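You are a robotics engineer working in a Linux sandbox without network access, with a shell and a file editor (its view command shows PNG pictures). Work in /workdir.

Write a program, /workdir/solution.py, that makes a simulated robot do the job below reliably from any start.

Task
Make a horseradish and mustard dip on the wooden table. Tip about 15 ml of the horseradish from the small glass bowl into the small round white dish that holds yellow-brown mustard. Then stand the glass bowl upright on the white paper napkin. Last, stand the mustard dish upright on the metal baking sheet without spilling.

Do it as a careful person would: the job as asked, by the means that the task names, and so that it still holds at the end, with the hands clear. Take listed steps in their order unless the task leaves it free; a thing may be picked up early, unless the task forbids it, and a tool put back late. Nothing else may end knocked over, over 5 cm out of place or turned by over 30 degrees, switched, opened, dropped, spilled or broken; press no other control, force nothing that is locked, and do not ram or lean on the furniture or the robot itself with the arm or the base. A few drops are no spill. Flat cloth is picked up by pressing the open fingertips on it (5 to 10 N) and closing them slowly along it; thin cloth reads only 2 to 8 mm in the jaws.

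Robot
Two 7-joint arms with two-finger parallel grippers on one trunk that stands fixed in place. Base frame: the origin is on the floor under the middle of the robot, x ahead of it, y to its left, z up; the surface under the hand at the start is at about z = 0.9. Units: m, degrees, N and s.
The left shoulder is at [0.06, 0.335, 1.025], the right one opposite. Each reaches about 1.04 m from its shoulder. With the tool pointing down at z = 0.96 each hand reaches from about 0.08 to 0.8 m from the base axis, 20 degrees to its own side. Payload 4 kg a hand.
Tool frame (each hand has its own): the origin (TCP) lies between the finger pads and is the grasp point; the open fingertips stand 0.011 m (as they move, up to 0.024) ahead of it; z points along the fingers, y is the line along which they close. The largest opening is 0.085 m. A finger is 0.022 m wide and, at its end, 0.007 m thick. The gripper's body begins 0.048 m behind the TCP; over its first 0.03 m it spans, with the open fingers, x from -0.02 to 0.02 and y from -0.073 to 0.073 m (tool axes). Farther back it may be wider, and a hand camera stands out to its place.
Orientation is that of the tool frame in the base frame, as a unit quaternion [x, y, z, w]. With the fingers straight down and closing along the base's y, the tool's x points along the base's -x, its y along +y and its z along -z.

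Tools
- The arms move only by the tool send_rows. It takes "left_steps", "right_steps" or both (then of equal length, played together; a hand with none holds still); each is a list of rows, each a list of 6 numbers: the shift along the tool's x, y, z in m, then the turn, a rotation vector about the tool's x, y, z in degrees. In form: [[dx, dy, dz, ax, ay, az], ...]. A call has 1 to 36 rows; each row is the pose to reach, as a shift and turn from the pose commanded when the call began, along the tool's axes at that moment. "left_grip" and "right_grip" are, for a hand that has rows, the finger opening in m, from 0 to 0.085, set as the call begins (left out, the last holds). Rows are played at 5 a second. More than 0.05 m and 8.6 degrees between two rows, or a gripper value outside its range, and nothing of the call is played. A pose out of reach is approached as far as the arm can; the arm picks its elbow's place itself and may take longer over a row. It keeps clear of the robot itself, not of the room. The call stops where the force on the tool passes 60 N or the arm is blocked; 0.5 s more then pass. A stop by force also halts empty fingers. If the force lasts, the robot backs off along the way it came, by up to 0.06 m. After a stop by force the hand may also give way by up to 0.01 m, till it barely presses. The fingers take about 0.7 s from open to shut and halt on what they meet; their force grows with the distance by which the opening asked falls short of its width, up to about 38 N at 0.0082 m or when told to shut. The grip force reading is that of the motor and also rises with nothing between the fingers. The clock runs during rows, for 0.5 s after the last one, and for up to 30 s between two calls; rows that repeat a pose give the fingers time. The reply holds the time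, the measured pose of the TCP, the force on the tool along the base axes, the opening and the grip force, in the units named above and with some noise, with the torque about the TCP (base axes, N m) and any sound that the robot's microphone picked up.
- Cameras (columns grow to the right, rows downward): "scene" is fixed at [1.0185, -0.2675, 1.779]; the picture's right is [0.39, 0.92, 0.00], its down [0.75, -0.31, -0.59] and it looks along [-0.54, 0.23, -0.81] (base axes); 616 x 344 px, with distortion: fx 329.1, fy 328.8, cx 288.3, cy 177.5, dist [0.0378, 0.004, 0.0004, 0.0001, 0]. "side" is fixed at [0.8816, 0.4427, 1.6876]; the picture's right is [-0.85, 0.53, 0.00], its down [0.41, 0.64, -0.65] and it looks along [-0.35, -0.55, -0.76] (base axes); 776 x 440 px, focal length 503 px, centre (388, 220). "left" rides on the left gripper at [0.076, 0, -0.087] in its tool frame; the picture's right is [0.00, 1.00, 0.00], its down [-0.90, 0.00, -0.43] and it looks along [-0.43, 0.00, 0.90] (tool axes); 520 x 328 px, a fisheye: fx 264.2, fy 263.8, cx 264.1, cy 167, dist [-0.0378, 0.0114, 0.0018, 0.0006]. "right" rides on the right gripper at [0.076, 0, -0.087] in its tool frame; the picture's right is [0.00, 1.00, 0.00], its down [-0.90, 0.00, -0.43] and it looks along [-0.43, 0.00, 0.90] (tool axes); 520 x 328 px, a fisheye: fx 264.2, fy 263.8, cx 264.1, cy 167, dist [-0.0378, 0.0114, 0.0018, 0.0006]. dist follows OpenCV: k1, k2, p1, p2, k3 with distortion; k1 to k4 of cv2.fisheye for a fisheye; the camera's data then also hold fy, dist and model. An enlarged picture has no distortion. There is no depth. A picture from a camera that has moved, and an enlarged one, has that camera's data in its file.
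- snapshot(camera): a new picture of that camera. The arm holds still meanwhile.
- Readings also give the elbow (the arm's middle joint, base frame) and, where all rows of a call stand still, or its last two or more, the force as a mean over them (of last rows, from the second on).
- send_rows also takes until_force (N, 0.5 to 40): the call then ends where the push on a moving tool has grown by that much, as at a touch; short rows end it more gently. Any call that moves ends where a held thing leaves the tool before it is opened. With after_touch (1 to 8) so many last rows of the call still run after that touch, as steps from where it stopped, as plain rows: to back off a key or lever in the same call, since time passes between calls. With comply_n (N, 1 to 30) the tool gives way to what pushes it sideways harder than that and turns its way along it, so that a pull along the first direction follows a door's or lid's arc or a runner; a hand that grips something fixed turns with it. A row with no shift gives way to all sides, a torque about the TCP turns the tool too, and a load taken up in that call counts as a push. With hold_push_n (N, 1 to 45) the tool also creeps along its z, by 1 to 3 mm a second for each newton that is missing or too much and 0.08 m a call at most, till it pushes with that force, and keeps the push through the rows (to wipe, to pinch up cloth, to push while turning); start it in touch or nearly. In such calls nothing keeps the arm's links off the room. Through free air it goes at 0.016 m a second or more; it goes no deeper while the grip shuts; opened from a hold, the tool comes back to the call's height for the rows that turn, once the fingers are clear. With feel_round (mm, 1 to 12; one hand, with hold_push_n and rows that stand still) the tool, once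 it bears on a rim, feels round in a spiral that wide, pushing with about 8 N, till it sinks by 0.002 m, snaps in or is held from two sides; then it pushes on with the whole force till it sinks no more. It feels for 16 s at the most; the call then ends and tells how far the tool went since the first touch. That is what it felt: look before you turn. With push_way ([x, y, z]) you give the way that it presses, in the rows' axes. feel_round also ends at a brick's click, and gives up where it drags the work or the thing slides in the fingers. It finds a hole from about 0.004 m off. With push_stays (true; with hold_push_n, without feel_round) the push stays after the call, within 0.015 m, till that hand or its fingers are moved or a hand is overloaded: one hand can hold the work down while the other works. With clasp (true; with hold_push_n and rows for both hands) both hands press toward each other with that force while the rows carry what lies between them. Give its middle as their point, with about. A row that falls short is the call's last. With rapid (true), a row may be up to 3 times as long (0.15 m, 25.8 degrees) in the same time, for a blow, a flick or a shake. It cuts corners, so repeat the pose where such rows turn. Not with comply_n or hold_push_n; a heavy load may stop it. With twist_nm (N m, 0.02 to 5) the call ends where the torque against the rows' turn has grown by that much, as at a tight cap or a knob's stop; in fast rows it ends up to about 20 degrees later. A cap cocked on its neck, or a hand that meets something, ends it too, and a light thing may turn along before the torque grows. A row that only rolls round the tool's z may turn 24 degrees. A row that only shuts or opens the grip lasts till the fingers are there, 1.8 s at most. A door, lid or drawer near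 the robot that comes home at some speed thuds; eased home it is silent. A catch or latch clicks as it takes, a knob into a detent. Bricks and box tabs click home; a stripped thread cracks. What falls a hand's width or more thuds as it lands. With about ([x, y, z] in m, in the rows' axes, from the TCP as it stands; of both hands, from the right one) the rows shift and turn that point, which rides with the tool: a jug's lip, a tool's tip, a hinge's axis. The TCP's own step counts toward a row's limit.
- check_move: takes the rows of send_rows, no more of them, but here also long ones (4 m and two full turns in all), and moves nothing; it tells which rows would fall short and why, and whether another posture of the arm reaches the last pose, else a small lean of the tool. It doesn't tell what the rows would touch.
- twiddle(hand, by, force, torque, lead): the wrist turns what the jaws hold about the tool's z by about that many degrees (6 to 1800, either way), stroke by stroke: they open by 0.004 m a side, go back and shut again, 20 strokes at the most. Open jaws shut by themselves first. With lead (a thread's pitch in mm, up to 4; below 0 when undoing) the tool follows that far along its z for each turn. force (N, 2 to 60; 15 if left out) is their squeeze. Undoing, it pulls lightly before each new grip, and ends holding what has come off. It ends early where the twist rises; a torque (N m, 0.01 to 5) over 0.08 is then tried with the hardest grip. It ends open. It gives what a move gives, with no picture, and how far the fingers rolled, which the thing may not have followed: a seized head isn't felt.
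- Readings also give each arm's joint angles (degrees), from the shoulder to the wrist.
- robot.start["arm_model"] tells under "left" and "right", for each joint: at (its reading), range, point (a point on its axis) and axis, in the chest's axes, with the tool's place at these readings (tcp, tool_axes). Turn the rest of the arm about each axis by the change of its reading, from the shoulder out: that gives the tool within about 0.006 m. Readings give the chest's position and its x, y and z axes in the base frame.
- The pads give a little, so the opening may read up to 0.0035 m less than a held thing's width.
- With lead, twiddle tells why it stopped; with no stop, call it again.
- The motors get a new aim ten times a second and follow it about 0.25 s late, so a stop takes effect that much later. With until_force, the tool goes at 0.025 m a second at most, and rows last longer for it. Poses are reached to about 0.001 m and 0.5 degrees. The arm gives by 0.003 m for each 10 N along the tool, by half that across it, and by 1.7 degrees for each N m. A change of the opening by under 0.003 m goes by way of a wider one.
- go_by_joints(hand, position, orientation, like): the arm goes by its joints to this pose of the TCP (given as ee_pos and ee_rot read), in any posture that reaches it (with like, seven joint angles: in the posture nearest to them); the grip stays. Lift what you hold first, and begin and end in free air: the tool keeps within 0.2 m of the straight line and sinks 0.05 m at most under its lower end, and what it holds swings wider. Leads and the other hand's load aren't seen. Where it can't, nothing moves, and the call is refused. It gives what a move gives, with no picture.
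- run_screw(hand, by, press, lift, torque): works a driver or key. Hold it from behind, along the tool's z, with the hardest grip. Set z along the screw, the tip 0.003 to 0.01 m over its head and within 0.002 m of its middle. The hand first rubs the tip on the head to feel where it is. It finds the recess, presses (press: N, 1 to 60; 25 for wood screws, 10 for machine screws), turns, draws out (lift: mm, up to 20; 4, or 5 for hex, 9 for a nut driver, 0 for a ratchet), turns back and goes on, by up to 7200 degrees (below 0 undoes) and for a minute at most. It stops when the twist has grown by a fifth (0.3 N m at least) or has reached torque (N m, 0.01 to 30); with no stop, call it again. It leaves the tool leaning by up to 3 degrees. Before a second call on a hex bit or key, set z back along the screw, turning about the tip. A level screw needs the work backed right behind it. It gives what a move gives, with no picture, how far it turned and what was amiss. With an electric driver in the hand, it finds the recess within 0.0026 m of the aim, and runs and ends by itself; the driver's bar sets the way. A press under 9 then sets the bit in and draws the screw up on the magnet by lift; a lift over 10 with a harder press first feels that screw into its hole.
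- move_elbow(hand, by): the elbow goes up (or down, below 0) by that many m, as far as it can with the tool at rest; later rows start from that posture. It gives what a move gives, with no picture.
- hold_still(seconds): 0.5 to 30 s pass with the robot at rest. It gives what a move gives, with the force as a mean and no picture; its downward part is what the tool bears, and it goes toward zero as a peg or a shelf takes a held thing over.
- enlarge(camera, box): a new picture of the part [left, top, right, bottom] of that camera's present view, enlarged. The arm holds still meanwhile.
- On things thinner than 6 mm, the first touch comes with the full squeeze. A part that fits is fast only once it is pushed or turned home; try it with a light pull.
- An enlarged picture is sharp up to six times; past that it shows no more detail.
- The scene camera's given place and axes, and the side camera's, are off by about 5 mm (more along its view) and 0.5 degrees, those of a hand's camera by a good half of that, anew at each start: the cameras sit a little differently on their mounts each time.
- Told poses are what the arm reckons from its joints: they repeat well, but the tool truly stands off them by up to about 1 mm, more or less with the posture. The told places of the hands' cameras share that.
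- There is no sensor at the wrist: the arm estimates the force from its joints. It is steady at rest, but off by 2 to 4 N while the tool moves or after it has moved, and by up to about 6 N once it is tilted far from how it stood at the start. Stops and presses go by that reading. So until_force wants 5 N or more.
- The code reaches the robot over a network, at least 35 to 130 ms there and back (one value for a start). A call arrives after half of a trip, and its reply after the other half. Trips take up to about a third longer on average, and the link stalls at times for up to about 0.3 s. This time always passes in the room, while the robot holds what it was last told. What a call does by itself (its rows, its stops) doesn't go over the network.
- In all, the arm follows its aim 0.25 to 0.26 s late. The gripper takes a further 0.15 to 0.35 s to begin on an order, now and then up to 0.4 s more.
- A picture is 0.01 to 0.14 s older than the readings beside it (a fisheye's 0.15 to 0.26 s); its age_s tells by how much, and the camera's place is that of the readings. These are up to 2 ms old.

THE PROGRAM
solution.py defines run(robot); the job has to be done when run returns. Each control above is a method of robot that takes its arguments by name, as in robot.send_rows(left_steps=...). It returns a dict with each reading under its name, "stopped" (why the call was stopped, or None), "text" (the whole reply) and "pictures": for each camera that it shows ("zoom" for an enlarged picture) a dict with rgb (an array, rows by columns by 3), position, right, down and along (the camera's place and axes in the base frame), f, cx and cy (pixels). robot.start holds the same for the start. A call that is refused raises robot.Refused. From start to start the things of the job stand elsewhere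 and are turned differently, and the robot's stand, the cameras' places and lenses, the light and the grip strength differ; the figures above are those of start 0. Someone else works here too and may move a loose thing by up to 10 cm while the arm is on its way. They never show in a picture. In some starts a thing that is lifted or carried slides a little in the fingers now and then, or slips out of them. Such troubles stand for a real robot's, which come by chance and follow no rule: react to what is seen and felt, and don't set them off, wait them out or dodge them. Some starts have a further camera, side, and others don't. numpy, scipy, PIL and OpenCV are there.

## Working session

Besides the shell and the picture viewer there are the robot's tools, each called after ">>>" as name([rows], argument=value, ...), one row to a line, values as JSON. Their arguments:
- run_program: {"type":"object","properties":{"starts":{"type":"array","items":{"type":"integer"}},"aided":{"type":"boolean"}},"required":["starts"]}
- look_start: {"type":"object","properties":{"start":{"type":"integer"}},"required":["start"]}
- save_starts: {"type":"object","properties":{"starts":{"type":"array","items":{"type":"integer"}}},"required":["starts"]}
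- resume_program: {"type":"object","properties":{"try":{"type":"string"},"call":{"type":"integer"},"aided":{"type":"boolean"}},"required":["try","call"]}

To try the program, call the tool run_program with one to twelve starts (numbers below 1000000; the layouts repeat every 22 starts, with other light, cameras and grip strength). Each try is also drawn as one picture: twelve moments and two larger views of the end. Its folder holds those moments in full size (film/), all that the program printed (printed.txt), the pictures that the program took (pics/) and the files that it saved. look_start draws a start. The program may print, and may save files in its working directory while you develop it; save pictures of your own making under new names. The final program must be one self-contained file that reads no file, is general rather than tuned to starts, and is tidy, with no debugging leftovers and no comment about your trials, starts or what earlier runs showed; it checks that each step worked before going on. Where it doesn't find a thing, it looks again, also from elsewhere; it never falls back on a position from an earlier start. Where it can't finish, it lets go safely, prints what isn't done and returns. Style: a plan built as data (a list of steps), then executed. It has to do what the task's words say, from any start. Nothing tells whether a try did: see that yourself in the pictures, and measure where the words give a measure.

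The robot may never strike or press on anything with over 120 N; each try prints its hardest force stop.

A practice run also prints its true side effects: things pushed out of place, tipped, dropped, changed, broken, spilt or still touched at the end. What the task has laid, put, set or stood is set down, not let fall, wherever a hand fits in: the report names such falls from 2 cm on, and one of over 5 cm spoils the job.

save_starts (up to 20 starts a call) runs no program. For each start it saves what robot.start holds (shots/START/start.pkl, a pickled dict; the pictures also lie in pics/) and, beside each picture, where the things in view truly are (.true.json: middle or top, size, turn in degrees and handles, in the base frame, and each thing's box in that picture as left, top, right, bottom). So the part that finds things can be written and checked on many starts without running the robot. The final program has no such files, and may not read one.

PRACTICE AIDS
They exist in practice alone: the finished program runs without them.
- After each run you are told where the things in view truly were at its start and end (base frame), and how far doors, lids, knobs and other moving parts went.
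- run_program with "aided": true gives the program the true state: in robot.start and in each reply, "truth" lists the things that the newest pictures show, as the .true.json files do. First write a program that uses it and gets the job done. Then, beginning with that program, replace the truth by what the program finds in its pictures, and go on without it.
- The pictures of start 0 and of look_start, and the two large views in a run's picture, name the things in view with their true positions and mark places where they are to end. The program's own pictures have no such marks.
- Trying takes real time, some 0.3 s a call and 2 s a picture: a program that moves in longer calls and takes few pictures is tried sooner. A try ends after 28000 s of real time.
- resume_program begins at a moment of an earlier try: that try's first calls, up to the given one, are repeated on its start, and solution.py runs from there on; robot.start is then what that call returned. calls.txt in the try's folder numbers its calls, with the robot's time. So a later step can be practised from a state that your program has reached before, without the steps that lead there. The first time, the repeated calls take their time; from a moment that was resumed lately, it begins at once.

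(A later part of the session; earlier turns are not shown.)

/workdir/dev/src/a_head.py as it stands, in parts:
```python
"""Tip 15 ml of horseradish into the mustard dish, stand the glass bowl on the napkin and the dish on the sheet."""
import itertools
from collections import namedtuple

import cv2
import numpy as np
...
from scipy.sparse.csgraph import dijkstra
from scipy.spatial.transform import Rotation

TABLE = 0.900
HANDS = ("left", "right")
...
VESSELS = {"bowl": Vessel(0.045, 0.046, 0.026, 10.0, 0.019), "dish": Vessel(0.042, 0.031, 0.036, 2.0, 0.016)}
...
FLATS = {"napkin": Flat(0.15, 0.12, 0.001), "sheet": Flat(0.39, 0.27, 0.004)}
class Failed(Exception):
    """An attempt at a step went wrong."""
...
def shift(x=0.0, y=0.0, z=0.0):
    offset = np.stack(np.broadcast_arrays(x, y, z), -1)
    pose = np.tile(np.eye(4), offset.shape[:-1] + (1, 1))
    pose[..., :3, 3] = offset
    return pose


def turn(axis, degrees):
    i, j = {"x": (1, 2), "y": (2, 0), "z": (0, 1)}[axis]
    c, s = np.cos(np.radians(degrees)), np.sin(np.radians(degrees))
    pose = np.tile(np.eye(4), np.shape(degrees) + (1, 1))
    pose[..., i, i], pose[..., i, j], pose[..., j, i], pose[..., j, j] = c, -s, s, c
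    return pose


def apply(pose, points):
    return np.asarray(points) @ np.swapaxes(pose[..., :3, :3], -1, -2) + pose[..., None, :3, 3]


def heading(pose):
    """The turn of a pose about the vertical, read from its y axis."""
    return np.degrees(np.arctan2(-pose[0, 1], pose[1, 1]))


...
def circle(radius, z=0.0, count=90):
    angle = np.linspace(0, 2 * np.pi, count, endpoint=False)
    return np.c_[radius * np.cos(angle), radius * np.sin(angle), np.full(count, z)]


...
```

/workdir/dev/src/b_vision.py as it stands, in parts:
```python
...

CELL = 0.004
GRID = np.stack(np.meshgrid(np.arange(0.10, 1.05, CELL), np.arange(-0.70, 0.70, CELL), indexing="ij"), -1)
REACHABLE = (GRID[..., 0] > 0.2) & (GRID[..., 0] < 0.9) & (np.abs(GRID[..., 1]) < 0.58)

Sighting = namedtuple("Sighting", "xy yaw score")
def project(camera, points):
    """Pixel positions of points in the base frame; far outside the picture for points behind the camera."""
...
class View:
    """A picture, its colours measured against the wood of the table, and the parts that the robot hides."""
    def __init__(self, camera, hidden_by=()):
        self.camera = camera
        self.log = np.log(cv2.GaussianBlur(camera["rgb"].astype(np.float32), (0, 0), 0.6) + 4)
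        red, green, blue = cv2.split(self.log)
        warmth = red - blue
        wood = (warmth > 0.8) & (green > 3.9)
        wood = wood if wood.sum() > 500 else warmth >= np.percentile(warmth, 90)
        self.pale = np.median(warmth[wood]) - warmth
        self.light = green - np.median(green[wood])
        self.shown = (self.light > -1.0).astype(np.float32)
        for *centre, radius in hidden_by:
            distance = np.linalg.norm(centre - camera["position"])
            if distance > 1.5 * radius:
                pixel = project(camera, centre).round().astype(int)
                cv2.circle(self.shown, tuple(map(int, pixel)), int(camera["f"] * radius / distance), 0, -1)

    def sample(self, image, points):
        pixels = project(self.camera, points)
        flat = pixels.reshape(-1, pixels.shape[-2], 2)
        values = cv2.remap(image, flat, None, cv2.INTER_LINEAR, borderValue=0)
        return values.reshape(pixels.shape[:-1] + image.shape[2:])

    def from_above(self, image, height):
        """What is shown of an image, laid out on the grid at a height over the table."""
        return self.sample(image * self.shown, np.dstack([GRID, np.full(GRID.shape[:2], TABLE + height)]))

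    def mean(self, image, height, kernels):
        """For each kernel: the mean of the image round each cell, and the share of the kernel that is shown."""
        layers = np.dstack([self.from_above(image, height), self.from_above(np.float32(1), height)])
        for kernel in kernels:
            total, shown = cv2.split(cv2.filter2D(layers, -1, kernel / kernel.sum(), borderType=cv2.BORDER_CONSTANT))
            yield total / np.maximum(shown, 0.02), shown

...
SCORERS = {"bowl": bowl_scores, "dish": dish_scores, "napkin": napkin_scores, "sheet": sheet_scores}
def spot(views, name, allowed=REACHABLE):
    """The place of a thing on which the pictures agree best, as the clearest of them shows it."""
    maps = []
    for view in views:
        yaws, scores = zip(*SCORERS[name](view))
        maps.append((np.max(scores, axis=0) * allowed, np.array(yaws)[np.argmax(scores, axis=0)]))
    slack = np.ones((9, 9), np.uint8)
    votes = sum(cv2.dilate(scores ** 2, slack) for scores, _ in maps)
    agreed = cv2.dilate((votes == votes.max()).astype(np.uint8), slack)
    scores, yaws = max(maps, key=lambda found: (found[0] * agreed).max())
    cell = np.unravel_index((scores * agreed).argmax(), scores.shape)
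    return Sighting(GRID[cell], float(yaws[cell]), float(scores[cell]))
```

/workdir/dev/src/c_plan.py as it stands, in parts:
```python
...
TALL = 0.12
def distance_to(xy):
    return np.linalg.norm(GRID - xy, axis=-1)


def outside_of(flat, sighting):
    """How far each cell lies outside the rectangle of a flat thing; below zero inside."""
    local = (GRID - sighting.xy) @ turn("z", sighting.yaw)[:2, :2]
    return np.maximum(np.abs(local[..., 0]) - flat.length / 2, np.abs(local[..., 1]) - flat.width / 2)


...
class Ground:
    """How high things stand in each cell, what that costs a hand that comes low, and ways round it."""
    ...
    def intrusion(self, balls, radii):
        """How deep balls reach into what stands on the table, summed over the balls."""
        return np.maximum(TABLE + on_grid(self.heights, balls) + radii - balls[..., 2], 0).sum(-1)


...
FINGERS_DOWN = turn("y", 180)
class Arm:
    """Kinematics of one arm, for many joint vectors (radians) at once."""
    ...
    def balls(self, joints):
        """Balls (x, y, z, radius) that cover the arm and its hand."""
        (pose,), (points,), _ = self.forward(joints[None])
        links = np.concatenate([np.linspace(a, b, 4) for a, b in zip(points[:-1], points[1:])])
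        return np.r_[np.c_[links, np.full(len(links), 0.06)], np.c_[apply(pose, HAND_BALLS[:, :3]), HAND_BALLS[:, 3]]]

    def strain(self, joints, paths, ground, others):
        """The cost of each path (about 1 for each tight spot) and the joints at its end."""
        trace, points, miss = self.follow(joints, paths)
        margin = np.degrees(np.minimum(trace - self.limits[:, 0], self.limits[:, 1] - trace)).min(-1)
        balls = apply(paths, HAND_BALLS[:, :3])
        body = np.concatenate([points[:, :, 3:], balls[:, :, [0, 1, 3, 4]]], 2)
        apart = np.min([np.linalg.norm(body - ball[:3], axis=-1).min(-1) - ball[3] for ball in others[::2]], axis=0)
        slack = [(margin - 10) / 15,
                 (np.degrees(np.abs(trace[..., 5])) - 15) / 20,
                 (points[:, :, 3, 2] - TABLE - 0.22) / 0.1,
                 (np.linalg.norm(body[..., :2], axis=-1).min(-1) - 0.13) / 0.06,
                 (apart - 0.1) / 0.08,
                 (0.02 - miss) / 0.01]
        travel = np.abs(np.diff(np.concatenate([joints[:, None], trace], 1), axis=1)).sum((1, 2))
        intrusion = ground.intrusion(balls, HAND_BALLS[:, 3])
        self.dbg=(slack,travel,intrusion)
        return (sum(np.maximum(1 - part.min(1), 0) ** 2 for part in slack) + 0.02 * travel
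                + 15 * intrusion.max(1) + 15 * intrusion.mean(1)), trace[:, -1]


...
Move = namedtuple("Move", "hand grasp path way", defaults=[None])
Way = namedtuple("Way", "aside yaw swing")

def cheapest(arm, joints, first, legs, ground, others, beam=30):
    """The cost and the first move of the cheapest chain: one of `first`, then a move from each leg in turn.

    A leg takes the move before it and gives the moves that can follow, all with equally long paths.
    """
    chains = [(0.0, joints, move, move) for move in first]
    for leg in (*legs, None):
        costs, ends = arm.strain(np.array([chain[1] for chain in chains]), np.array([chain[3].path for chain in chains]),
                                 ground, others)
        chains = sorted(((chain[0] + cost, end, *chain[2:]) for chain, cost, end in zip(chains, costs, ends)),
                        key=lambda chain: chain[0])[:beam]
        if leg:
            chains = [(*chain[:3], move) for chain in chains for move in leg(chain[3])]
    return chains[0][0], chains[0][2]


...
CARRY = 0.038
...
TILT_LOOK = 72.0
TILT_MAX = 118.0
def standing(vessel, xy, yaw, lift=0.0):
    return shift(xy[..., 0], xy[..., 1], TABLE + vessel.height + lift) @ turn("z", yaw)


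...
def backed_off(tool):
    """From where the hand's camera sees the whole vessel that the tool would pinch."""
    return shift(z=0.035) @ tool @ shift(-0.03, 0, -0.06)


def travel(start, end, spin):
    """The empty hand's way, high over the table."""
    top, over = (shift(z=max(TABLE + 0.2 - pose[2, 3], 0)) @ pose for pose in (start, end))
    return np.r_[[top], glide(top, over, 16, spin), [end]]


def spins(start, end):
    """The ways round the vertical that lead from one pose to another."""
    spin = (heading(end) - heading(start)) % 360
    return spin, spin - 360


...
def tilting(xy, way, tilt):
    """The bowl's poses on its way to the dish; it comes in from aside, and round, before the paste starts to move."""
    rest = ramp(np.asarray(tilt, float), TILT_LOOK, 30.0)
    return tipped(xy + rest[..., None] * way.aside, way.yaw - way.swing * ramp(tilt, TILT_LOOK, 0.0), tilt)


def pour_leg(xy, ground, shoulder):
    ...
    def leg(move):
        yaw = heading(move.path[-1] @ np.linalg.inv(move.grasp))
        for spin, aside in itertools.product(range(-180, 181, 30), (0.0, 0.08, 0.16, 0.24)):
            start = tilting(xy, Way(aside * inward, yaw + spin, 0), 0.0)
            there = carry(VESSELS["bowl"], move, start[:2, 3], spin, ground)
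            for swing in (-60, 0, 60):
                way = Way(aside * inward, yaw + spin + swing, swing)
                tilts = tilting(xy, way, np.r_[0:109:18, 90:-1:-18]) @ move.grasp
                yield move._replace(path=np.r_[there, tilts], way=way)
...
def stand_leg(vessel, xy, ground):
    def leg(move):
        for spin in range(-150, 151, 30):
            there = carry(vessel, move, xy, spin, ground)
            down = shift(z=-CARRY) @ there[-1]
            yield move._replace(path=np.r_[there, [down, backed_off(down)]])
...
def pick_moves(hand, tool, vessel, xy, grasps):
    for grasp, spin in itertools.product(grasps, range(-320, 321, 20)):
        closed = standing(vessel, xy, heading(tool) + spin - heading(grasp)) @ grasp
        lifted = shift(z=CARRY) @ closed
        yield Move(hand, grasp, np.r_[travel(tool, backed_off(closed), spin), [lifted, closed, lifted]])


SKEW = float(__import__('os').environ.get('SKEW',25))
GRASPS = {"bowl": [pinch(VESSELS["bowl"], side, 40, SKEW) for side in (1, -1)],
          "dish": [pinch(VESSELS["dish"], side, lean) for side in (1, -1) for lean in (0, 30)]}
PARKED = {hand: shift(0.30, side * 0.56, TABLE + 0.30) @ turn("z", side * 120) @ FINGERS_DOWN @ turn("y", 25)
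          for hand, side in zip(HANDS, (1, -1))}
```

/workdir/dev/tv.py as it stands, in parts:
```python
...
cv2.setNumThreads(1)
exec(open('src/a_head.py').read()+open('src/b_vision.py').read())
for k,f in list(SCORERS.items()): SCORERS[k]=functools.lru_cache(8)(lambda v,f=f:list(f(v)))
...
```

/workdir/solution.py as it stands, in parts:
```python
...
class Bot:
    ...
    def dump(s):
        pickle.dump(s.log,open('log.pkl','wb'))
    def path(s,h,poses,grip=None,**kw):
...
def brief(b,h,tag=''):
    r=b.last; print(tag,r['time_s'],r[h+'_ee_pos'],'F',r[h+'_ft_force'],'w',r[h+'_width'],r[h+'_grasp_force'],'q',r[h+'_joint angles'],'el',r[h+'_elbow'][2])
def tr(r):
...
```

View /workdir/view/g.png

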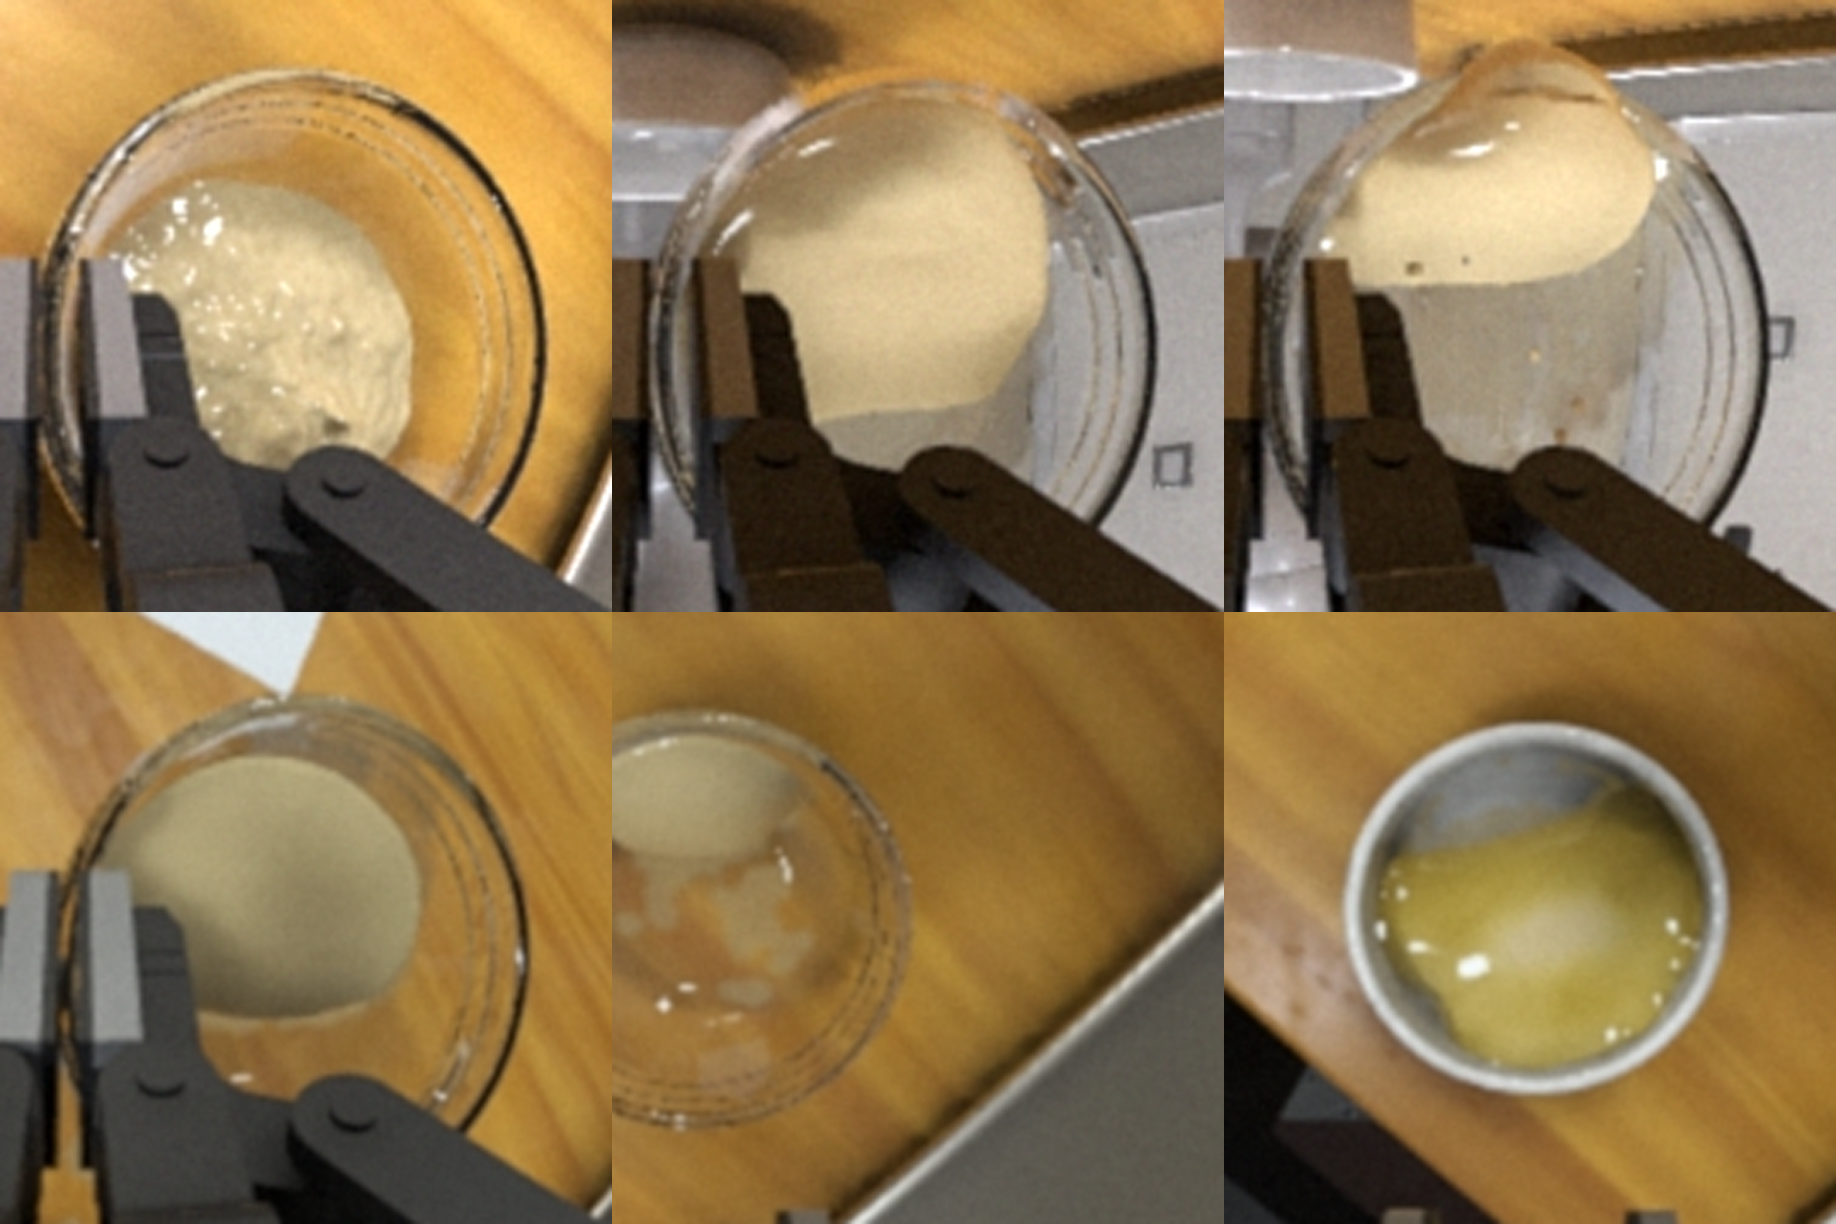

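```bash
cd /workdir/dev; python - <<'E'
s=open('src/b_vision.py').read()
s=s.replace('''        self.pale = np.median(warmth[wood]) - warmth
''','''        self.pale = np.median(warmth[wood]) - warmth
        self.tint = red - green - np.median((red - green)[wood]) + 0.285 * self.pale
''')
s=s.replace('''    def sample(self, image, points):
        pixels = project(self.camera, points)
        flat = pixels.reshape(-1, pixels.shape[-2], 2)
        values = cv2.remap(image, flat, None, cv2.INTER_LINEAR, borderValue=0)
        return values.reshape(pixels.shape[:-1] + image.shape[2:])
''','''    @cached_property
    def edges(self):
        """Edge direction as cosine and sine of the doubled angle, shortened where the edge is faint."""
        dx, dy = (cv2.Sobel(self.log, -1, *order, scale=1 / 8) for order in ((1, 0), (0, 1)))
        xx, yy, xy = (cv2.GaussianBlur(product.mean(-1), (0, 0), 0.8) for product in (dx * dx, dy * dy, dx * dy))
        return np.dstack([xx - yy, 2 * xy]) / (xx + yy + 0.04 ** 2)[..., None]

    def sample(self, image, points):
        return cv2.remap(image, project(self.camera, points), None, cv2.INTER_LINEAR, borderValue=0)
''')
s=s.replace('''        maps.append((np.max(scores, axis=0) * allowed, np.array(yaws)[np.argmax(scores, axis=0)]))''','''        maps.append((np.max(scores, axis=0) * allowed, np.array(yaws)[np.argmax(scores, axis=0)], view))''')
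s=s.replace("for scores, _ in maps)","for scores, *_ in maps)")
s=s.replace('''    scores, yaws = max(maps, key=lambda found: (found[0] * agreed).max())''','''    scores, yaws, _ = max(maps, key=lambda found: (found[0] * agreed).max() - 0.3 * found[2].camera["position"][2])''')
s+='''
def rim_match(view, vessel, poses):
    """How well the picture's edges follow the vessel's rim, and end at it, for each of the poses."""
    def along(radius):
        pixels = project(view.camera, apply(poses, circle(radius)))
        x, y = np.moveaxis(np.roll(pixels, 1, axis=1) - np.roll(pixels, -1, axis=1), -1, 0)
        cos, sin = cv2.split(cv2.remap(view.edges, pixels, None, cv2.INTER_LINEAR, borderValue=0))
        return ((cos * (y * y - x * x) - sin * 2 * x * y) / (x * x + y * y + 1e-6)).mean(1)
    return along(vessel.radius - 0.001) - 0.5 * along(vessel.radius + 0.003)


def best_fit(score, axes):
    """The parameters with the highest score: searched over the given values, then refined."""
    trials = np.stack(np.meshgrid(*axes), -1).reshape(-1, len(axes))
    first = trials[score(trials).argmax()]
    simplex = np.r_[[first], first + np.diag([axis[1] - axis[0] for axis in axes]) / 2]
    result = minimize(lambda trial: -score(trial[None])[0], first, method="Nelder-Mead",
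                      options={"initial_simplex": simplex, "maxfev": 80})
    return result.x, -result.fun


def fit_standing(view, vessel, xy, reach, floor=0.0):
    """The place near xy where the picture shows the vessel's rim level and at its full height."""
    steps = np.arange(-reach, reach + 1e-6, 0.0015)
    offset, match = best_fit(lambda trials: rim_match(view, vessel, standing(vessel, xy + trials, 0, floor)), (steps, steps))
    return Sighting(xy + offset, 0.0, match)


def fit_held(view, vessel, tool, grasp):
    """The tool's pose in the frame of the held vessel, which may have slid or swivelled between the pads."""
    def slid(trials):
        x, z, angle = trials.T
        return shift(x, 0, z + PAD) @ turn("y", angle) @ shift(z=-PAD) @ np.linalg.inv(grasp)

    def score(trials):
        return rim_match(view, vessel, tool @ slid(trials)) - 0.02 * np.linalg.norm(trials / [0.01, 0.01, 10], axis=1)

    steps = np.linspace(-0.012, 0.012, 13)
    change, match = best_fit(score, (steps, steps, np.linspace(-24, 24, 13)))
    return np.linalg.inv(slid(change[None])[0]), match

'''
s=s.replace("CELL = 0.004\n","CELL = 0.004\nPAD = 0.012\n")
open('src/b_vision.py','w').write(s)
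s=open('src/a_head.py').read()
s=s.replace("from collections import namedtuple\n","from collections import namedtuple\nfrom functools import cached_property\n").replace("import Rotation","import Rotation, Slerp")
s+='''
def resample(poses, step, angle):
    """Poses along a path, after its first, at most `step` m and `angle` degrees apart; gentle at both ends."""
    rotations = Rotation.from_matrix(poses[:, :3, :3])
    lengths = np.maximum(np.linalg.norm(np.diff(poses[:, :3, 3], axis=0), axis=1) / step,
                         np.degrees((rotations[:-1].inv() * rotations[1:]).magnitude()) / angle)
    along = np.r_[0, np.cumsum(lengths + 1e-6)]
    paces = np.r_[0.5, np.ones(int(along[-1])), 0.5]
    at = np.minimum(np.cumsum(paces) / paces.sum() * along[-1], along[-1])
    result = shift(*(np.interp(at, along, poses[:, k, 3]) for k in range(3)))
    result[:, :3, :3] = Slerp(along, rotations)(at).as_matrix()
    return result

'''
open('src/a_head.py','w').write(s)
s=open('src/c_plan.py').read()
s=s.replace('''    def strain(self, joints, paths, ground, others):
        """The cost of each path (about 1 for each tight spot) and the joints at its end."""
''','''    def strain(self, joints, moves, ground, others):
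        """The cost of each move (about 1 for each tight spot) and the joints at its end."""
        paths, grasps = np.array([move.path for move in moves]), np.array([move.grasp for move in moves])
''')
s=s.replace('''        self.dbg=(slack,travel,intrusion)
''','''        intrusion += 2 * ground.intrusion(apply(paths @ np.linalg.inv(grasps)[:, None], [[0, 0, -0.015]]), 0.02)
        detour = [move.way.detour if move.way else 0.0 for move in moves]
        self.dbg=(slack,travel,intrusion)
''')
s=s.replace("+ 0.02 * travel\n","+ 0.02 * travel + detour\n")
s=s.replace('''arm.strain(np.array([chain[1] for chain in chains]), np.array([chain[3].path for chain in chains]),
                                 ground, others)''','''arm.strain(np.array([chain[1] for chain in chains]), [chain[3] for chain in chains], ground, others)''')
s=s.replace('"aside yaw swing")','"aside yaw swing detour")').replace("Way(aside * inward, yaw + spin, 0)","Way(aside * inward, yaw + spin, 0, 0)").replace("Way(aside * inward, yaw + spin + swing, swing)","Way(aside * inward, yaw + spin + swing, swing, 2 * aside + abs(swing) / 600)")
s=s.replace("SKEW = float(__import__('os').environ.get('SKEW',25))","SKEW = 20")
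s=s.replace('''shift(0.30, side * 0.56, TABLE + 0.30) @ turn("z", side * 120) @ FINGERS_DOWN @ turn("y", 25)''','''shift(0.34, side * 0.53, TABLE + 0.24) @ turn("z", side * 110) @ FINGERS_DOWN @ turn("y", 25)''')
s=s.replace('''GRASPS = {''','''def overhead(xy, yaw):
    """The tool's pose from which its camera takes in a baking sheet's worth of table round xy."""
    return shift(*xy, TABLE + 0.28) @ turn("z", yaw) @ shift(0.06) @ FINGERS_DOWN @ turn("y", 10)


def visit_moves(hand, tool, poses):
    for pose in poses:
        for spin in spins(tool, pose):
            yield Move(hand, np.eye(4), travel(tool, pose, spin))


GRASPS = {''')
open('src/c_plan.py','w').write(s)
E
cat > src/d_job.py <<'E'

# ---------------------------------------------------------------- the job

OPENING = 0.024
SEEN = 0.55
RIM_SEEN = 0.25
STRAIN_MAX = 25.0
CARRY_KEYS = 13

Hold = namedtuple("Hold", "name hand grasp")


class Job:
    """The robot, what it knows of the table, and the steps of the plan."""

    def __init__(self, robot):
        self.robot, self.readings = robot, robot.start
        self.arms = {hand: Arm(robot.start, hand) for hand in HANDS}
        self.cameras = list(robot.start["pictures"])
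        self.bare = np.zeros(GRID.shape[:2], bool)
        self.places = {}
        self.spots = {"napkin": np.zeros(2)}
        self.parked = {}
        self.away = set(HANDS)
        self.hold = None
        self.poured = 0.0

    # ---- moving

    def tool(self, hand):
        pose = shift(*self.readings[hand + "_ee_pos"])
        pose[:3, :3] = Rotation.from_quat(self.readings[hand + "_ee_rot"]).as_matrix()
        return pose

    def joints(self, hand):
        return np.radians(self.readings[hand + "_joint angles"])

    def send(self, hand, path, step=0.04, angle=7.5, grip=None, **options):
        """Moves the tool along a path; True if a touch that was asked for ended the move."""
        poses = resample(np.r_[[self.tool(hand)], path], step, angle)
        if grip is not None:
            options[hand + "_grip"] = grip
        for first in range(0, len(poses), 35):
            local = np.linalg.inv(self.tool(hand)) @ poses[first:first + 35]
            rows = np.c_[local[:, :3, 3], Rotation.from_matrix(local[:, :3, :3]).as_rotvec(degrees=True)].tolist()
            self.readings = self.robot.send_rows(**{hand + "_steps": rows + rows[-1:]}, **options)
            stopped = self.readings["stopped"]
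            if self.hold and self.readings[self.hold.hand + "_width"] < 0.001:
                self.lose_hold()
            if stopped and "until_force" in options:
                return True
            if stopped or np.linalg.norm((self.tool(hand) - poses[first:first + 35][-1])[:3, 3]) > 0.015:
                raise Failed(f"the {hand} arm didn't get through: {stopped or 'it fell short'}")
        return False

    def bring(self, path, step=0.02, angle=4.5, **options):
        """Moves the held vessel along a path of its own poses."""
        return self.send(self.hold.hand, np.asarray(path) @ self.hold.grasp, step, angle, **options)

    def grip(self, hand, opening):
        self.readings = self.robot.send_rows(**{hand + "_steps": [[0.0] * 6], hand + "_grip": opening})

    def held_pose(self):
        return self.tool(self.hold.hand) @ np.linalg.inv(self.hold.grasp)

    def lose_hold(self):
        (name, hand, _), xy = self.hold, self.held_pose()[:2, 3]
        self.places[name], self.hold = Sighting(xy, 0.0, 0.0), None
        self.send(hand, [shift(z=0.06) @ self.tool(hand)], step=0.015)
        raise Failed(f"the {name} slipped out of the fingers")

    def ground(self, taken=None):
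        """The table as last seen, without the vessel that is to be carried."""
        heights = np.where(self.bare, 0.0, TALL)
        for name, place in self.places.items():
            if name in VESSELS:
                heights[distance_to(place.xy) < VESSELS[name].radius + 0.02] = 0.0
            elif name == "napkin":
                heights[outside_of(FLATS[name], place) < 0.015] = 0.0
        heights = ndimage.median_filter(heights, 3)
        if "sheet" in self.spots:
            heights[distance_to(self.goal("sheet")) < 0.07] = 0.02
        for name in VESSELS.keys() & self.places.keys() - {taken}:
            heights[distance_to(self.places[name].xy) < VESSELS[name].radius] = VESSELS[name].height + 0.02
        return Ground(heights)

    def choose(self, options, ground):
        """The best first move among the hands; `options` maps a hand to its first moves and the legs after them."""
        found = []
        for hand, (first, *legs) in options.items():
            other, = set(HANDS) - {hand}
            others = self.arms[other].balls(self.parked.get(other, self.joints(other)))
            found.append(cheapest(self.arms[hand], self.joints(hand), first, legs, ground, others))
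        cost, move = min(found, key=lambda pair: pair[0])
        if cost > STRAIN_MAX:
            raise Failed("no way for the arm was found")
        for other in self.away - {move.hand} if self.parked else ():
            self.park(other)
        self.away.add(move.hand)
        return move

    def park(self, hand):
        moves = list(visit_moves(hand, self.tool(hand), [PARKED[hand]]))
        costs, _ = self.arms[hand].strain(self.joints(hand), moves, self.ground(), np.array([[0, 0, 0, 0.0]]))
        self.send(hand, moves[costs.argmin()].path, grip=OPENING)
        self.parked[hand] = self.joints(hand)
        self.away.discard(hand)

    # ---- looking

    def view(self, camera, picture):
        hidden = [self.arms[hand].balls(self.joints(hand)) for hand in HANDS if hand != camera]
        if self.hold:
            hidden.append([[*apply(self.held_pose(), [[0, 0, -0.01]])[0], 0.05]])
        view = View(picture, np.concatenate(hidden))
        self.bare |= view.from_above(np.float32((view.pale < 0.57) & (np.abs(view.tint) < 0.1)), 0.0) > 0.7
        return view

    def look(self, camera):
        return self.view(camera, self.robot.snapshot(camera=camera)["pictures"][camera])

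    def sight(self, name, views, reach=0.16):
        """Where the views show a thing, within reach of where it was last seen; None if they don't."""
        allowed = REACHABLE & (distance_to(self.places[name].xy) < reach if name in self.places else True)
        sighting = spot(views, name, allowed)
        return sighting if sighting.score > SEEN else None

    def find(self, name, views=()):
        """Finds a thing with every camera, and if need be with a free hand's from over several parts of the table."""
        self.places.pop(name, None)
        sighting = self.sight(name, views or [self.look(camera) for camera in self.cameras])
        for xy in itertools.product((0.4, 0.62), (0.0, 0.3, -0.3)):
            if sighting or self.hold:
                break
            hand = self.visit(xy, range(0, 360, 45))
            sighting = self.sight(name, [self.look(hand), self.look("scene")])
        if not sighting:
            raise Failed(f"the {name} wasn't found")
        self.places[name] = sighting

    def visit(self, xy, yaws):
        poses = [overhead(xy, yaw) for yaw in yaws]
        move = self.choose({hand: [visit_moves(hand, self.tool(hand), poses)] for hand in HANDS}, self.ground())
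        self.send(move.hand, move.path, grip=OPENING)
        return move.hand

    def measure(self, name, view):
        """Where a hand's camera shows the rim of a standing vessel; None if it doesn't."""
        rough = self.sight(name, [view])
        fits = [fit_standing(view, VESSELS[name], self.places[name].xy, 0.045)]
        fits += [fit_standing(view, VESSELS[name], rough.xy, 0.024)] if rough else []
        best = max(fits, key=lambda fit: fit.score)
        return best if best.score > RIM_SEEN else None

    def check_hold(self):
        """Looks at the held vessel and takes note of how it now sits in the fingers."""
        name, hand, grasp = self.hold
        view = self.look(hand)
        grasp, match = fit_held(view, VESSELS[name], self.tool(hand), grasp)
        if match > RIM_SEEN:
            pass
        return view

    def goal(self, flat):
        place = self.places[flat]
        return place.xy + turn("z", place.yaw)[:2, :2] @ self.spots[flat]

    def recheck(self, flat, view):
        """Looks whether a flat thing still lies where it did."""
        before = self.places[flat]
        now = self.sight(flat, [view])
        if not now:
            now = self.sight(flat, [view] + [self.look(camera) for camera in self.cameras if camera != self.hold.hand])
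            if not now or np.linalg.norm(now.xy - before.xy) < 0.03:
                return
        self.places[flat] = now._replace(yaw=before.yaw + (now.yaw - before.yaw + 90) % 180 - 90)

    # ---- handling

    def legs(self, hand, name, flat, ground):
        """What the hand has yet to do with a vessel, as legs for the planner."""
        pouring = name == "bowl" and self.poured < ENOUGH
        pour = [pour_leg(self.places["dish"].xy, ground, self.arms[hand].points[1, :2])] if pouring else []
        return pour + [stand_leg(VESSELS[name], self.goal(flat), ground)]

    def next_move(self, flat):
        name, hand, grasp = self.hold
        ground = self.ground(name)
        leg, *legs = self.legs(hand, name, flat, ground)
        return self.choose({hand: [leg(Move(hand, grasp, self.tool(hand)[None])), *legs]}, ground)

    def take(self, name, flat):
        """Pinches a vessel by its wall and lifts it, unless it is held already."""
        if self.hold:
            return
        vessel, ground = VESSELS[name], self.ground(name)
        planned = self.places[name].xy
        move = self.choose({hand: [pick_moves(hand, self.tool(hand), vessel, planned, GRASPS[name]),
                                   *self.legs(hand, name, flat, ground)] for hand in HANDS}, ground)
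        hand, yaw = move.hand, heading(move.path[-1] @ np.linalg.inv(move.grasp))
        self.send(hand, move.path[:-3], grip=OPENING)
        for _ in range(3):
            aimed, seen = self.places[name].xy, self.measure(name, self.look(hand))
            if not seen:
                self.park(hand)
                self.find(name)
                raise Failed(f"the {name} wasn't where it had been seen")
            self.places[name] = seen
            closed = standing(vessel, seen.xy, yaw) @ move.grasp
            if np.linalg.norm(seen.xy - planned) > 0.04:
                raise Failed(f"the {name} has been moved")
            if np.linalg.norm(seen.xy - aimed) < 0.008:
                break
            self.send(hand, [backed_off(closed)])
        self.send(hand, [shift(z=0.04) @ closed, shift(z=vessel.depth + 0.008) @ closed], step=0.02)
        touched = self.send(hand, [closed], step=0.004, until_force=9)
        if not touched or self.tool(hand)[2, 3] < closed[2, 3] + 0.003:
            self.grip(hand, 0.0)
        if not 0.002 < self.readings[hand + "_width"] < 0.012:
            self.release(hand)
            raise Failed(f"the fingers missed the wall of the {name}")
        self.hold = Hold(name, hand, move.grasp)
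        self.check_hold()
        self.bring([shift(z=CARRY) @ self.held_pose()], step=0.008)
        self.check_hold()

    def release(self, hand):
        self.hold = None
        self.grip(hand, OPENING)
        tool = self.tool(hand)
        self.send(hand, [shift(z=0.035) @ tool], step=0.01)
        self.send(hand, [backed_off(tool)])

    def set_down(self, floor):
        """Lowers the held vessel, level, until it stands, and lets go; gives the view of it afterwards."""
        name, hand, _ = self.hold
        xy, yaw = self.held_pose()[:2, 3], heading(self.held_pose())
        self.bring([standing(VESSELS[name], xy, yaw, floor + 0.008)], step=0.008)
        for force in (5, 8):
            self.bring([standing(VESSELS[name], xy, yaw, floor - 0.008)], step=0.0012, until_force=force)
            if self.held_pose()[2, 3] < TABLE + VESSELS[name].height + floor + 0.003:
                break
        self.release(hand)
        self.places[name] = Sighting(xy, 0.0, 0.0)
        return self.look(hand)

    # ---- the steps of the plan

    def survey(self):
        views = [self.view(camera, picture) for camera, picture in self.robot.start["pictures"].items()] if not self.parked else []
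        for hand in HANDS:
            self.park(hand)
        views += [self.look(camera) for camera in self.cameras]
        for name in SCORERS:
            self.find(name, views)

    def pour(self):
        self.take("bowl", "napkin")
        move = self.next_move("napkin")
        hand, way = move.hand, move.way
        self.send(hand, move.path[:CARRY_KEYS], 0.02, 4.5)
        self.check_hold()
        xy = self.places["dish"].xy
        self.bring(tilting(xy, way, np.linspace(0, TILT_LOOK, 13)))
        view = self.check_hold()
        xy = self.aim(view)
        tilt = TILT_LOOK
        while tilt < TILT_MAX and self.poured < ENOUGH:
            tilt += 4 if tilt < 80 else 1
            self.bring([tilting(xy, way, tilt)] , angle=1.0)
            self.poured = self.gauge(self.look(hand), tilt)
        self.bring(tilting(xy, way, np.linspace(tilt, TILT_LOOK, 6)), angle=7)
        self.readings = self.robot.hold_still(seconds=2)
        self.look(hand)
        self.bring(tilting(xy, way, np.linspace(TILT_LOOK, 0, 13)))
        self.check_hold()

    def aim(self, view):
        seen = self.measure("dish", view)
        if seen:
            self.places["dish"] = seen
        return self.places["dish"].xy

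    def gauge(self, view, tilt):
        return 15.0 if tilt >= 100 else 0.0

    def find_room(self):
        """Looks at the sheet from above for the spot that is farthest from its rim and from what lies on it."""
        before = self.places["sheet"]
        view = self.look(self.visit(before.xy, (before.yaw - 90, before.yaw + 90)))
        place = self.sight("sheet", [view])
        if not place or np.linalg.norm(place.xy - before.xy) > 0.04:
            self.find("sheet")
            raise Failed("the sheet wasn't where it had been seen")
        plain = view.from_above(np.float32(np.linalg.norm(view.edges, axis=-1) < 0.4), FLATS["sheet"].floor) > 0.5
        room = ndimage.distance_transform_edt(plain & (outside_of(FLATS["sheet"], place) < -0.015)) * CELL
        cell = np.unravel_index((room - 0.02 * GRID[..., 0]).argmax(), room.shape)
        if room[cell] < VESSELS["dish"].radius:
            raise Failed("no room for the dish was found on the sheet")
        self.places["sheet"] = place
        self.spots["sheet"] = (GRID[cell] - place.xy) @ turn("z", place.yaw)[:2, :2]

    def stand(self, name, flat):
        self.take(name, flat)
        for _ in range(4):
            goal = self.goal(flat)
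            move = self.next_move(flat)
            self.send(move.hand, move.path[:CARRY_KEYS], 0.02, 4.5)
            self.recheck(flat, self.check_hold())
            if np.linalg.norm(self.goal(flat) - goal) < 0.012:
                break
        view = self.set_down(FLATS[flat].floor)
        seen = fit_standing(view, VESSELS[name], self.places[name].xy, 0.03, FLATS[flat].floor)
        self.places[name] = seen
        self.park(move.hand)


ENOUGH = 13.0

Step = namedtuple("Step", "what action arguments")
PLAN = [
    Step("find the bowl, the dish, the napkin and the sheet", Job.survey, ()),
    Step("tip about 15 ml of horseradish into the mustard dish", Job.pour, ()),
    Step("stand the glass bowl on the napkin", Job.stand, ("bowl", "napkin")),
    Step("find a free spot on the baking sheet", Job.find_room, ()),
    Step("stand the mustard dish on the baking sheet", Job.stand, ("dish", "sheet")),
]
ATTEMPTS = 6


def run(robot):
    job = Job(robot)
    for index, step in enumerate(PLAN):
        for _ in range(ATTEMPTS):
            try:
                step.action(job, *step.arguments)
                break
            except (Failed, robot.Refused) as trouble:
                print(f"{step.what}: {trouble}")
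        else:
            print("Not done: " + "; ".join(rest.what for rest in PLAN[index:]))
            return
E
cat > src/x_dev.py <<'E'

# ================= development harness
import pickle, time, traceback
_LOG = []
_NM = {'bowl': 'small glass bowl', 'dish': 'mustard dish', 'napkin': 'paper napkin', 'sheet': 'baking sheet'}
_TRUE = {}
np.set_printoptions(precision=4, suppress=True, linewidth=200)
def _truth(rep):
    t = rep.get('truth')
    if isinstance(t, dict): t = t.get('things', t)
    out = {}
    for x in t or []:
        for k, v in _NM.items():
            if x['name'] == v and 'centre' in x: out[k] = x
    _TRUE.update(out)
    return out
def _look(self, camera):
    import inspect
    rep = self.robot.snapshot(camera=camera); t = _truth(rep)
    who = [f.function for f in inspect.stack()[1:4]]
    _LOG.append(dict(cam=camera, pic=rep['pictures'][camera], truth=t, read={k: v for k, v in self.readings.items() if k not in ('pictures', 'truth', 'text', 'arm_model')}, hold=tuple(self.hold) if self.hold else None, who=who,
                     places={k: tuple(v) for k, v in self.places.items()}, poured=self.poured))
    if self.hold and camera == self.hold.hand and self.hold.name in t and who[0] == 'check_hold':
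        x = t[self.hold.name]; P = self.held_pose(); c = apply(P, [[0, 0, -VESSELS[self.hold.name].height / 2]])[0]
        print('   [%d] hold t%.0f w%.4f  true-believed %s tilt true %s believed %.0f' % (len(_LOG) - 1, self.readings['time_s'], self.readings[camera + '_width'], (1000 * P[:3, :3].T @ (np.array(x['centre']) - c)).round(), x['tilt'], np.degrees(np.arccos(min(1, P[2, 2])))))
    return self.view(camera, rep['pictures'][camera])
Job.look = _look
def _err(name, s):
    if s is None: return 'None'
    return 'xy %s yaw %.0f score %.2f' % (s.xy, s.yaw, s.score) + (' err %s' % (1000 * (s.xy - _TRUE[name]['centre'][:2])).round() if name in _TRUE else '')
def _wrap(fn, show):
    old = getattr(Job, fn)
    def new(self, *a, **k):
        t = time.process_time(); r = old(self, *a, **k); print('  t%.0f %s' % (self.readings['time_s'], fn), show(self, r, *a), '(%.1fs)' % (time.process_time() - t)); return r
    setattr(Job, fn, new)
_wrap('sight', lambda s, r, n, v, *a: n + ' x%d ' % len(v) + _err(n, r))
_wrap('measure', lambda s, r, n, v: n + ' ' + _err(n, r))
_wrap('choose', lambda s, r, *a: '%s side %d way %s cost %s' % (r.hand, np.sign(r.grasp[1, 3]), r.way, _COST[-len(a[0]):]))
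_wrap('set_down', lambda s, r, *a: '')
_wrap('park', lambda s, r, h: h + str(s.readings[h + '_joint angles']))
_COST = []
_cheapest = cheapest
def cheapest(*a, **k):
    r = _cheapest(*a, **k); _COST.append(round(float(r[0]), 2)); return r
_fit_held = fit_held
def fit_held(view, vessel, tool, grasp):
    g, m = _fit_held(view, vessel, tool, grasp); d = grasp @ np.linalg.inv(g)
    print('      fit_held match %.2f centre %s rot %s' % (m, (1000 * (apply(d, [[0, 0, -vessel.height / 2]])[0] + [0, 0, vessel.height / 2])).round(1), Rotation.from_matrix(d[:3, :3]).as_rotvec(degrees=True).round(1))); return g, m
_send = Job.send
def _send2(self, hand, path, *a, **k):
    r = _send(self, hand, path, *a, **k)
    if 'until_force' in k: print('   guarded', r, 'dz %.4f' % (self.tool(hand)[2, 3] - path[-1][2, 3]), self.readings[hand + '_ft_force'])
    q = self.joints(hand); L = self.arms[hand].limits; m = np.degrees(np.minimum(q - L[:, 0], L[:, 1] - q))
    if m.min() < 10: print('   near limit', self.readings[hand + '_joint angles'])
    return r
Job.send = _send2
_run = run
def run(robot):
    _truth(robot.start)
    try: _run(robot)
    except Exception: traceback.print_exc(file=__import__('sys').stdout)
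    pickle.dump(_LOG, open('log.pkl', 'wb'))
E
cat > mk.sh <<'E'
#!/bin/bash
cd /workdir/dev/src; cat a_head.py b_vision.py c_plan.py d_job.py $@ > /workdir/solution.py; python -m py_compile /workdir/solution.py && echo built
E
chmod +x mk.sh; ./mk.sh x_dev.py
```

```text
built
```

>>> run_program(starts=[22], aided=true)

```text
start 22: the program ran to its end; ended at 0 s after 0 calls; force stops 0; side effects: none; picture: runs/011_start22/film.png
truly, at the start (base frame, m): small glass bowl middle [0.554, -0.06, 0.923], turned 130.0 degrees; mustard dish middle [0.398, -0.035, 0.915], turned 109.0 degrees; paper napkin middle [0.658, 0.218, 0.901], its own corners [[0.569, 0.25, 0.9], [0.65, 0.124, 0.9], [0.65, 0.124, 0.901], [0.569, 0.25, 0.901]], 54% lying open; baking sheet top [0.555, -0.287, 0.904], turned 1.0 degrees; baking sheet middle [0.555, -0.287, 0.909], turned 1.0 degrees; teaspoon middle [0.562, -0.322, 0.911], turned -89.0 degrees; spoon middle [0.667, -0.238, 0.952], turned -88.0 degrees
truly, at the end (base frame, m): small glass bowl middle [0.554, -0.06, 0.923], turned 130.0 degrees; mustard dish middle [0.398, -0.035, 0.915], turned 109.0 degrees; paper napkin middle [0.658, 0.218, 0.901], its own corners [[0.569, 0.25, 0.9], [0.65, 0.124, 0.9], [0.65, 0.124, 0.901], [0.569, 0.25, 0.901]], 54% lying open; baking sheet top [0.555, -0.287, 0.904], turned 1.0 degrees; baking sheet middle [0.555, -0.287, 0.909], turned 1.0 degrees; teaspoon middle [0.562, -0.322, 0.911], turned -89.0 degrees; spoon middle [0.667, -0.238, 0.952], turned -88.0 degrees
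Traceback (most recent call last):
  File "solution.py", line 945, in run
    try: _run(robot)
         ~~~~^^^^^^^
  File "solution.py", line 879, in run
    step.action(job, *step.arguments)
    ~~~~~~~~~~~^^^^^^^^^^^^^^^^^^^^^^
  File "solution.py", line 795, in survey
    self.park(hand)
    ~~~~~~~~~^^^^^^
  File "solution.py", line 919, in new
    t = time.process_time(); r = old(self, *a, **k); print('  t%.0f %s' % (self.readings['time_s'], fn), show(self, r, *a), '(%.1fs)' % (time.process_time() - t)); return r
                                 ~~~^^^^^^^^^^^^^^^
  File "solution.py", line 647, in park
    costs, _ = self.arms[hand].strain(self.joints(hand), moves, self.ground(), np.array([[0, 0, 0, 0.0]]))
               ~~~~~~~~~~~~~~~~~~~~~~^^^^^^^^^^^^^^^^^^^^^^^^^^^^^^^^^^^^^^^^^^^^^^^^^^^^^^^^^^^^^^^^^^^^^
  File "solution.py", line 395, in strain
    trace, points, miss = self.follow(joints, paths)
                          ~~~~~~~~~~~^^^^^^^^^^^^^^^
  File "solution.py", line 376, in follow
    twist = goal[:, :3, :3] @ np.swapaxes(pose[:, :3, :3], 1, 2)
            ~~~~~~~~~~~~~~~~^~~~~~~~~~~~~~~~~~~~~~~~~~~~~~~~~~~~
ValueError: operands could not be broadcast together with remapped shapes [original->remapped]: (2,3,3)->(2,newaxis,newaxis) (7,3,3)->(7,newaxis,newaxis)  and requested shape (3,3)
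```

```bash
cd /workdir/dev; sed -i 's/trace, points, miss = self.follow(joints, paths)/joints = np.broadcast_to(joints, (len(moves), 7))\n        trace, points, miss = self.follow(joints, paths)/' src/c_plan.py; ./mk.sh x_dev.py; wc -l src/*
```

```text
built
   84 src/a_head.py
  198 src/b_vision.py
  262 src/c_plan.py
  342 src/d_job.py
   62 src/x_dev.py
  948 total
```

>>> run_program(starts=[22], aided=true)

```text
start 22: the program ran to its end; ended at 131 s after 84 calls; force stops 0; side effects: none; picture: runs/012_start22/film.png
truly, at the start (base frame, m): small glass bowl middle [0.554, -0.06, 0.923], turned 130.0 degrees; mustard dish middle [0.398, -0.035, 0.915], turned 109.0 degrees; paper napkin middle [0.658, 0.218, 0.901], its own corners [[0.569, 0.25, 0.9], [0.65, 0.124, 0.9], [0.65, 0.124, 0.901], [0.569, 0.25, 0.901]], 54% lying open; baking sheet top [0.555, -0.287, 0.904], turned 1.0 degrees; baking sheet middle [0.555, -0.287, 0.909], turned 1.0 degrees; teaspoon middle [0.562, -0.322, 0.911], turned -89.0 degrees; spoon middle [0.667, -0.238, 0.952], turned -88.0 degrees
truly, at the end (base frame, m): small glass bowl middle [0.655, 0.226, 0.924], turned -167.0 degrees; mustard dish middle [0.398, -0.035, 0.915], turned 109.0 degrees; paper napkin middle [0.658, 0.218, 0.901], its own corners [[0.569, 0.25, 0.9], [0.65, 0.124, 0.9], [0.65, 0.124, 0.901], [0.569, 0.25, 0.901]], 54% lying open; baking sheet top [0.556, -0.287, 0.904], turned 1.0 degrees; teaspoon middle [0.562, -0.322, 0.911], turned -89.0 degrees; baking sheet middle [0.556, -0.287, 0.909], turned 1.0 degrees; tongs middle [0.405, 0.855, 0.915], turned -90.0 degrees; small ramekin middle [0.645, 0.725, 0.923], turned -90.0 degrees; spoon middle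 [0.671, -0.236, 0.955], turned -88.0 degrees; whisk middle [0.48, 0.85, 0.927], turned -90.0 degrees; rectangular dish middle [0.723, 0.502, 0.934], turned -90.0 degrees

  t9 sight sheet x8 xy [ 0.56  -0.284] yaw 0 score 0.90 err [4. 3.] (7.8s)
  t9 choose right side -1 way None cost [4.49, 2.43] (6.7s)
  t35 sight bowl x1 xy [ 0.556 -0.056] yaw 0 score 1.08 err [2. 4.] (0.1s)
  t35 measure bowl xy [ 0.5547 -0.0587] yaw 0 score 0.66 err [1. 1.] (0.2s)
   guarded False dz -0.0003 [1.1, 0.6, 3.8]
   [5] hold t41 w0.0061  true-believed [ 0. -1. -0.] tilt true 1 believed 0
      fit_held match 0.57 centre [-4.  -0.9 -3. ] rot [ 1.2 -3.3 -0.6]
   [6] hold t43 w0.0061  true-believed [-0. -2. -1.] tilt true 1 believed 0
      fit_held match 0.50 centre [-4.4 -0.7 -4.7] rot [ 1.8 -4.9 -0.9]
  t43 choose right side -1 way Way(aside=array([-0., -0.]), yaw=np.float64(290.001273149213), swing=60, detour=0.1) cost [12.31] (0.4s)
   near limit [-119.8, 6.3, -146.9, 140.2, -62.7, 19.2, 103.5]
   [7] hold t49 w0.0061  true-believed [-0. -1. -0.] tilt true 1 believed 0
      fit_held match 0.49 centre [-3.7 -0.7 -3.8] rot [ 1.1 -3.1 -0.6]
   [8] hold t54 w0.0061  true-believed [-0. -1. -1.] tilt true 73 believed 72
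      fit_held match 0.52 centre [-3.5 -0.7 -3.2] rot [ 0.8 -2.2 -0.4]
  t54 sight dish x1 xy [ 0.392 -0.032] yaw 0 score 0.77 err [-6.  3.] (0.0s)
  t54 measure dish xy [ 0.3959 -0.033 ] yaw 0 score 0.66 err [-2.  2.] (0.1s)
   near limit [-108.1, 7.8, -138.4, 139.0, -54.7, 16.8, 93.9]
   [32] hold t99 w0.0061  true-believed [-1. -2. -1.] tilt true 1 believed 0
      fit_held match 0.40 centre [-4.4 -0.8 -4. ] rot [ 2.  -5.5 -1. ]
  t99 choose right side -1 way None cost [3.14] (0.0s)
   [33] hold t105 w0.0061  true-believed [ 0. -2. -0.] tilt true 0 believed 0
      fit_held match 0.48 centre [-4.5 -0.8 -4.5] rot [ 2.3 -6.2 -1.2]
  t105 sight napkin x1 None (0.6s)
  t105 sight napkin x4 xy [0.66  0.224] yaw 120 score 0.93 err [2. 6.] (2.4s)
   guarded True dz 0.0085 [0.9, -0.5, 3.1]
  t118 set_down  (0.1s)
stand the glass bowl on the napkin: the right arm didn't get through: it fell short
stand the glass bowl on the napkin: the right arm didn't get through: it fell short
stand the glass bowl on the napkin: the right arm didn't get through: it fell short
stand the glass bowl on the napkin: the right arm didn't get through: it fell short
stand the glass bowl on the napkin: the right arm didn't get through: it fell short
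stand the glass bowl on the napkin: the right arm didn't get through: it fell short
Not done: stand the glass bowl on the napkin; find a free spot on the baking sheet; stand the mustard dish on the baking sheet
```

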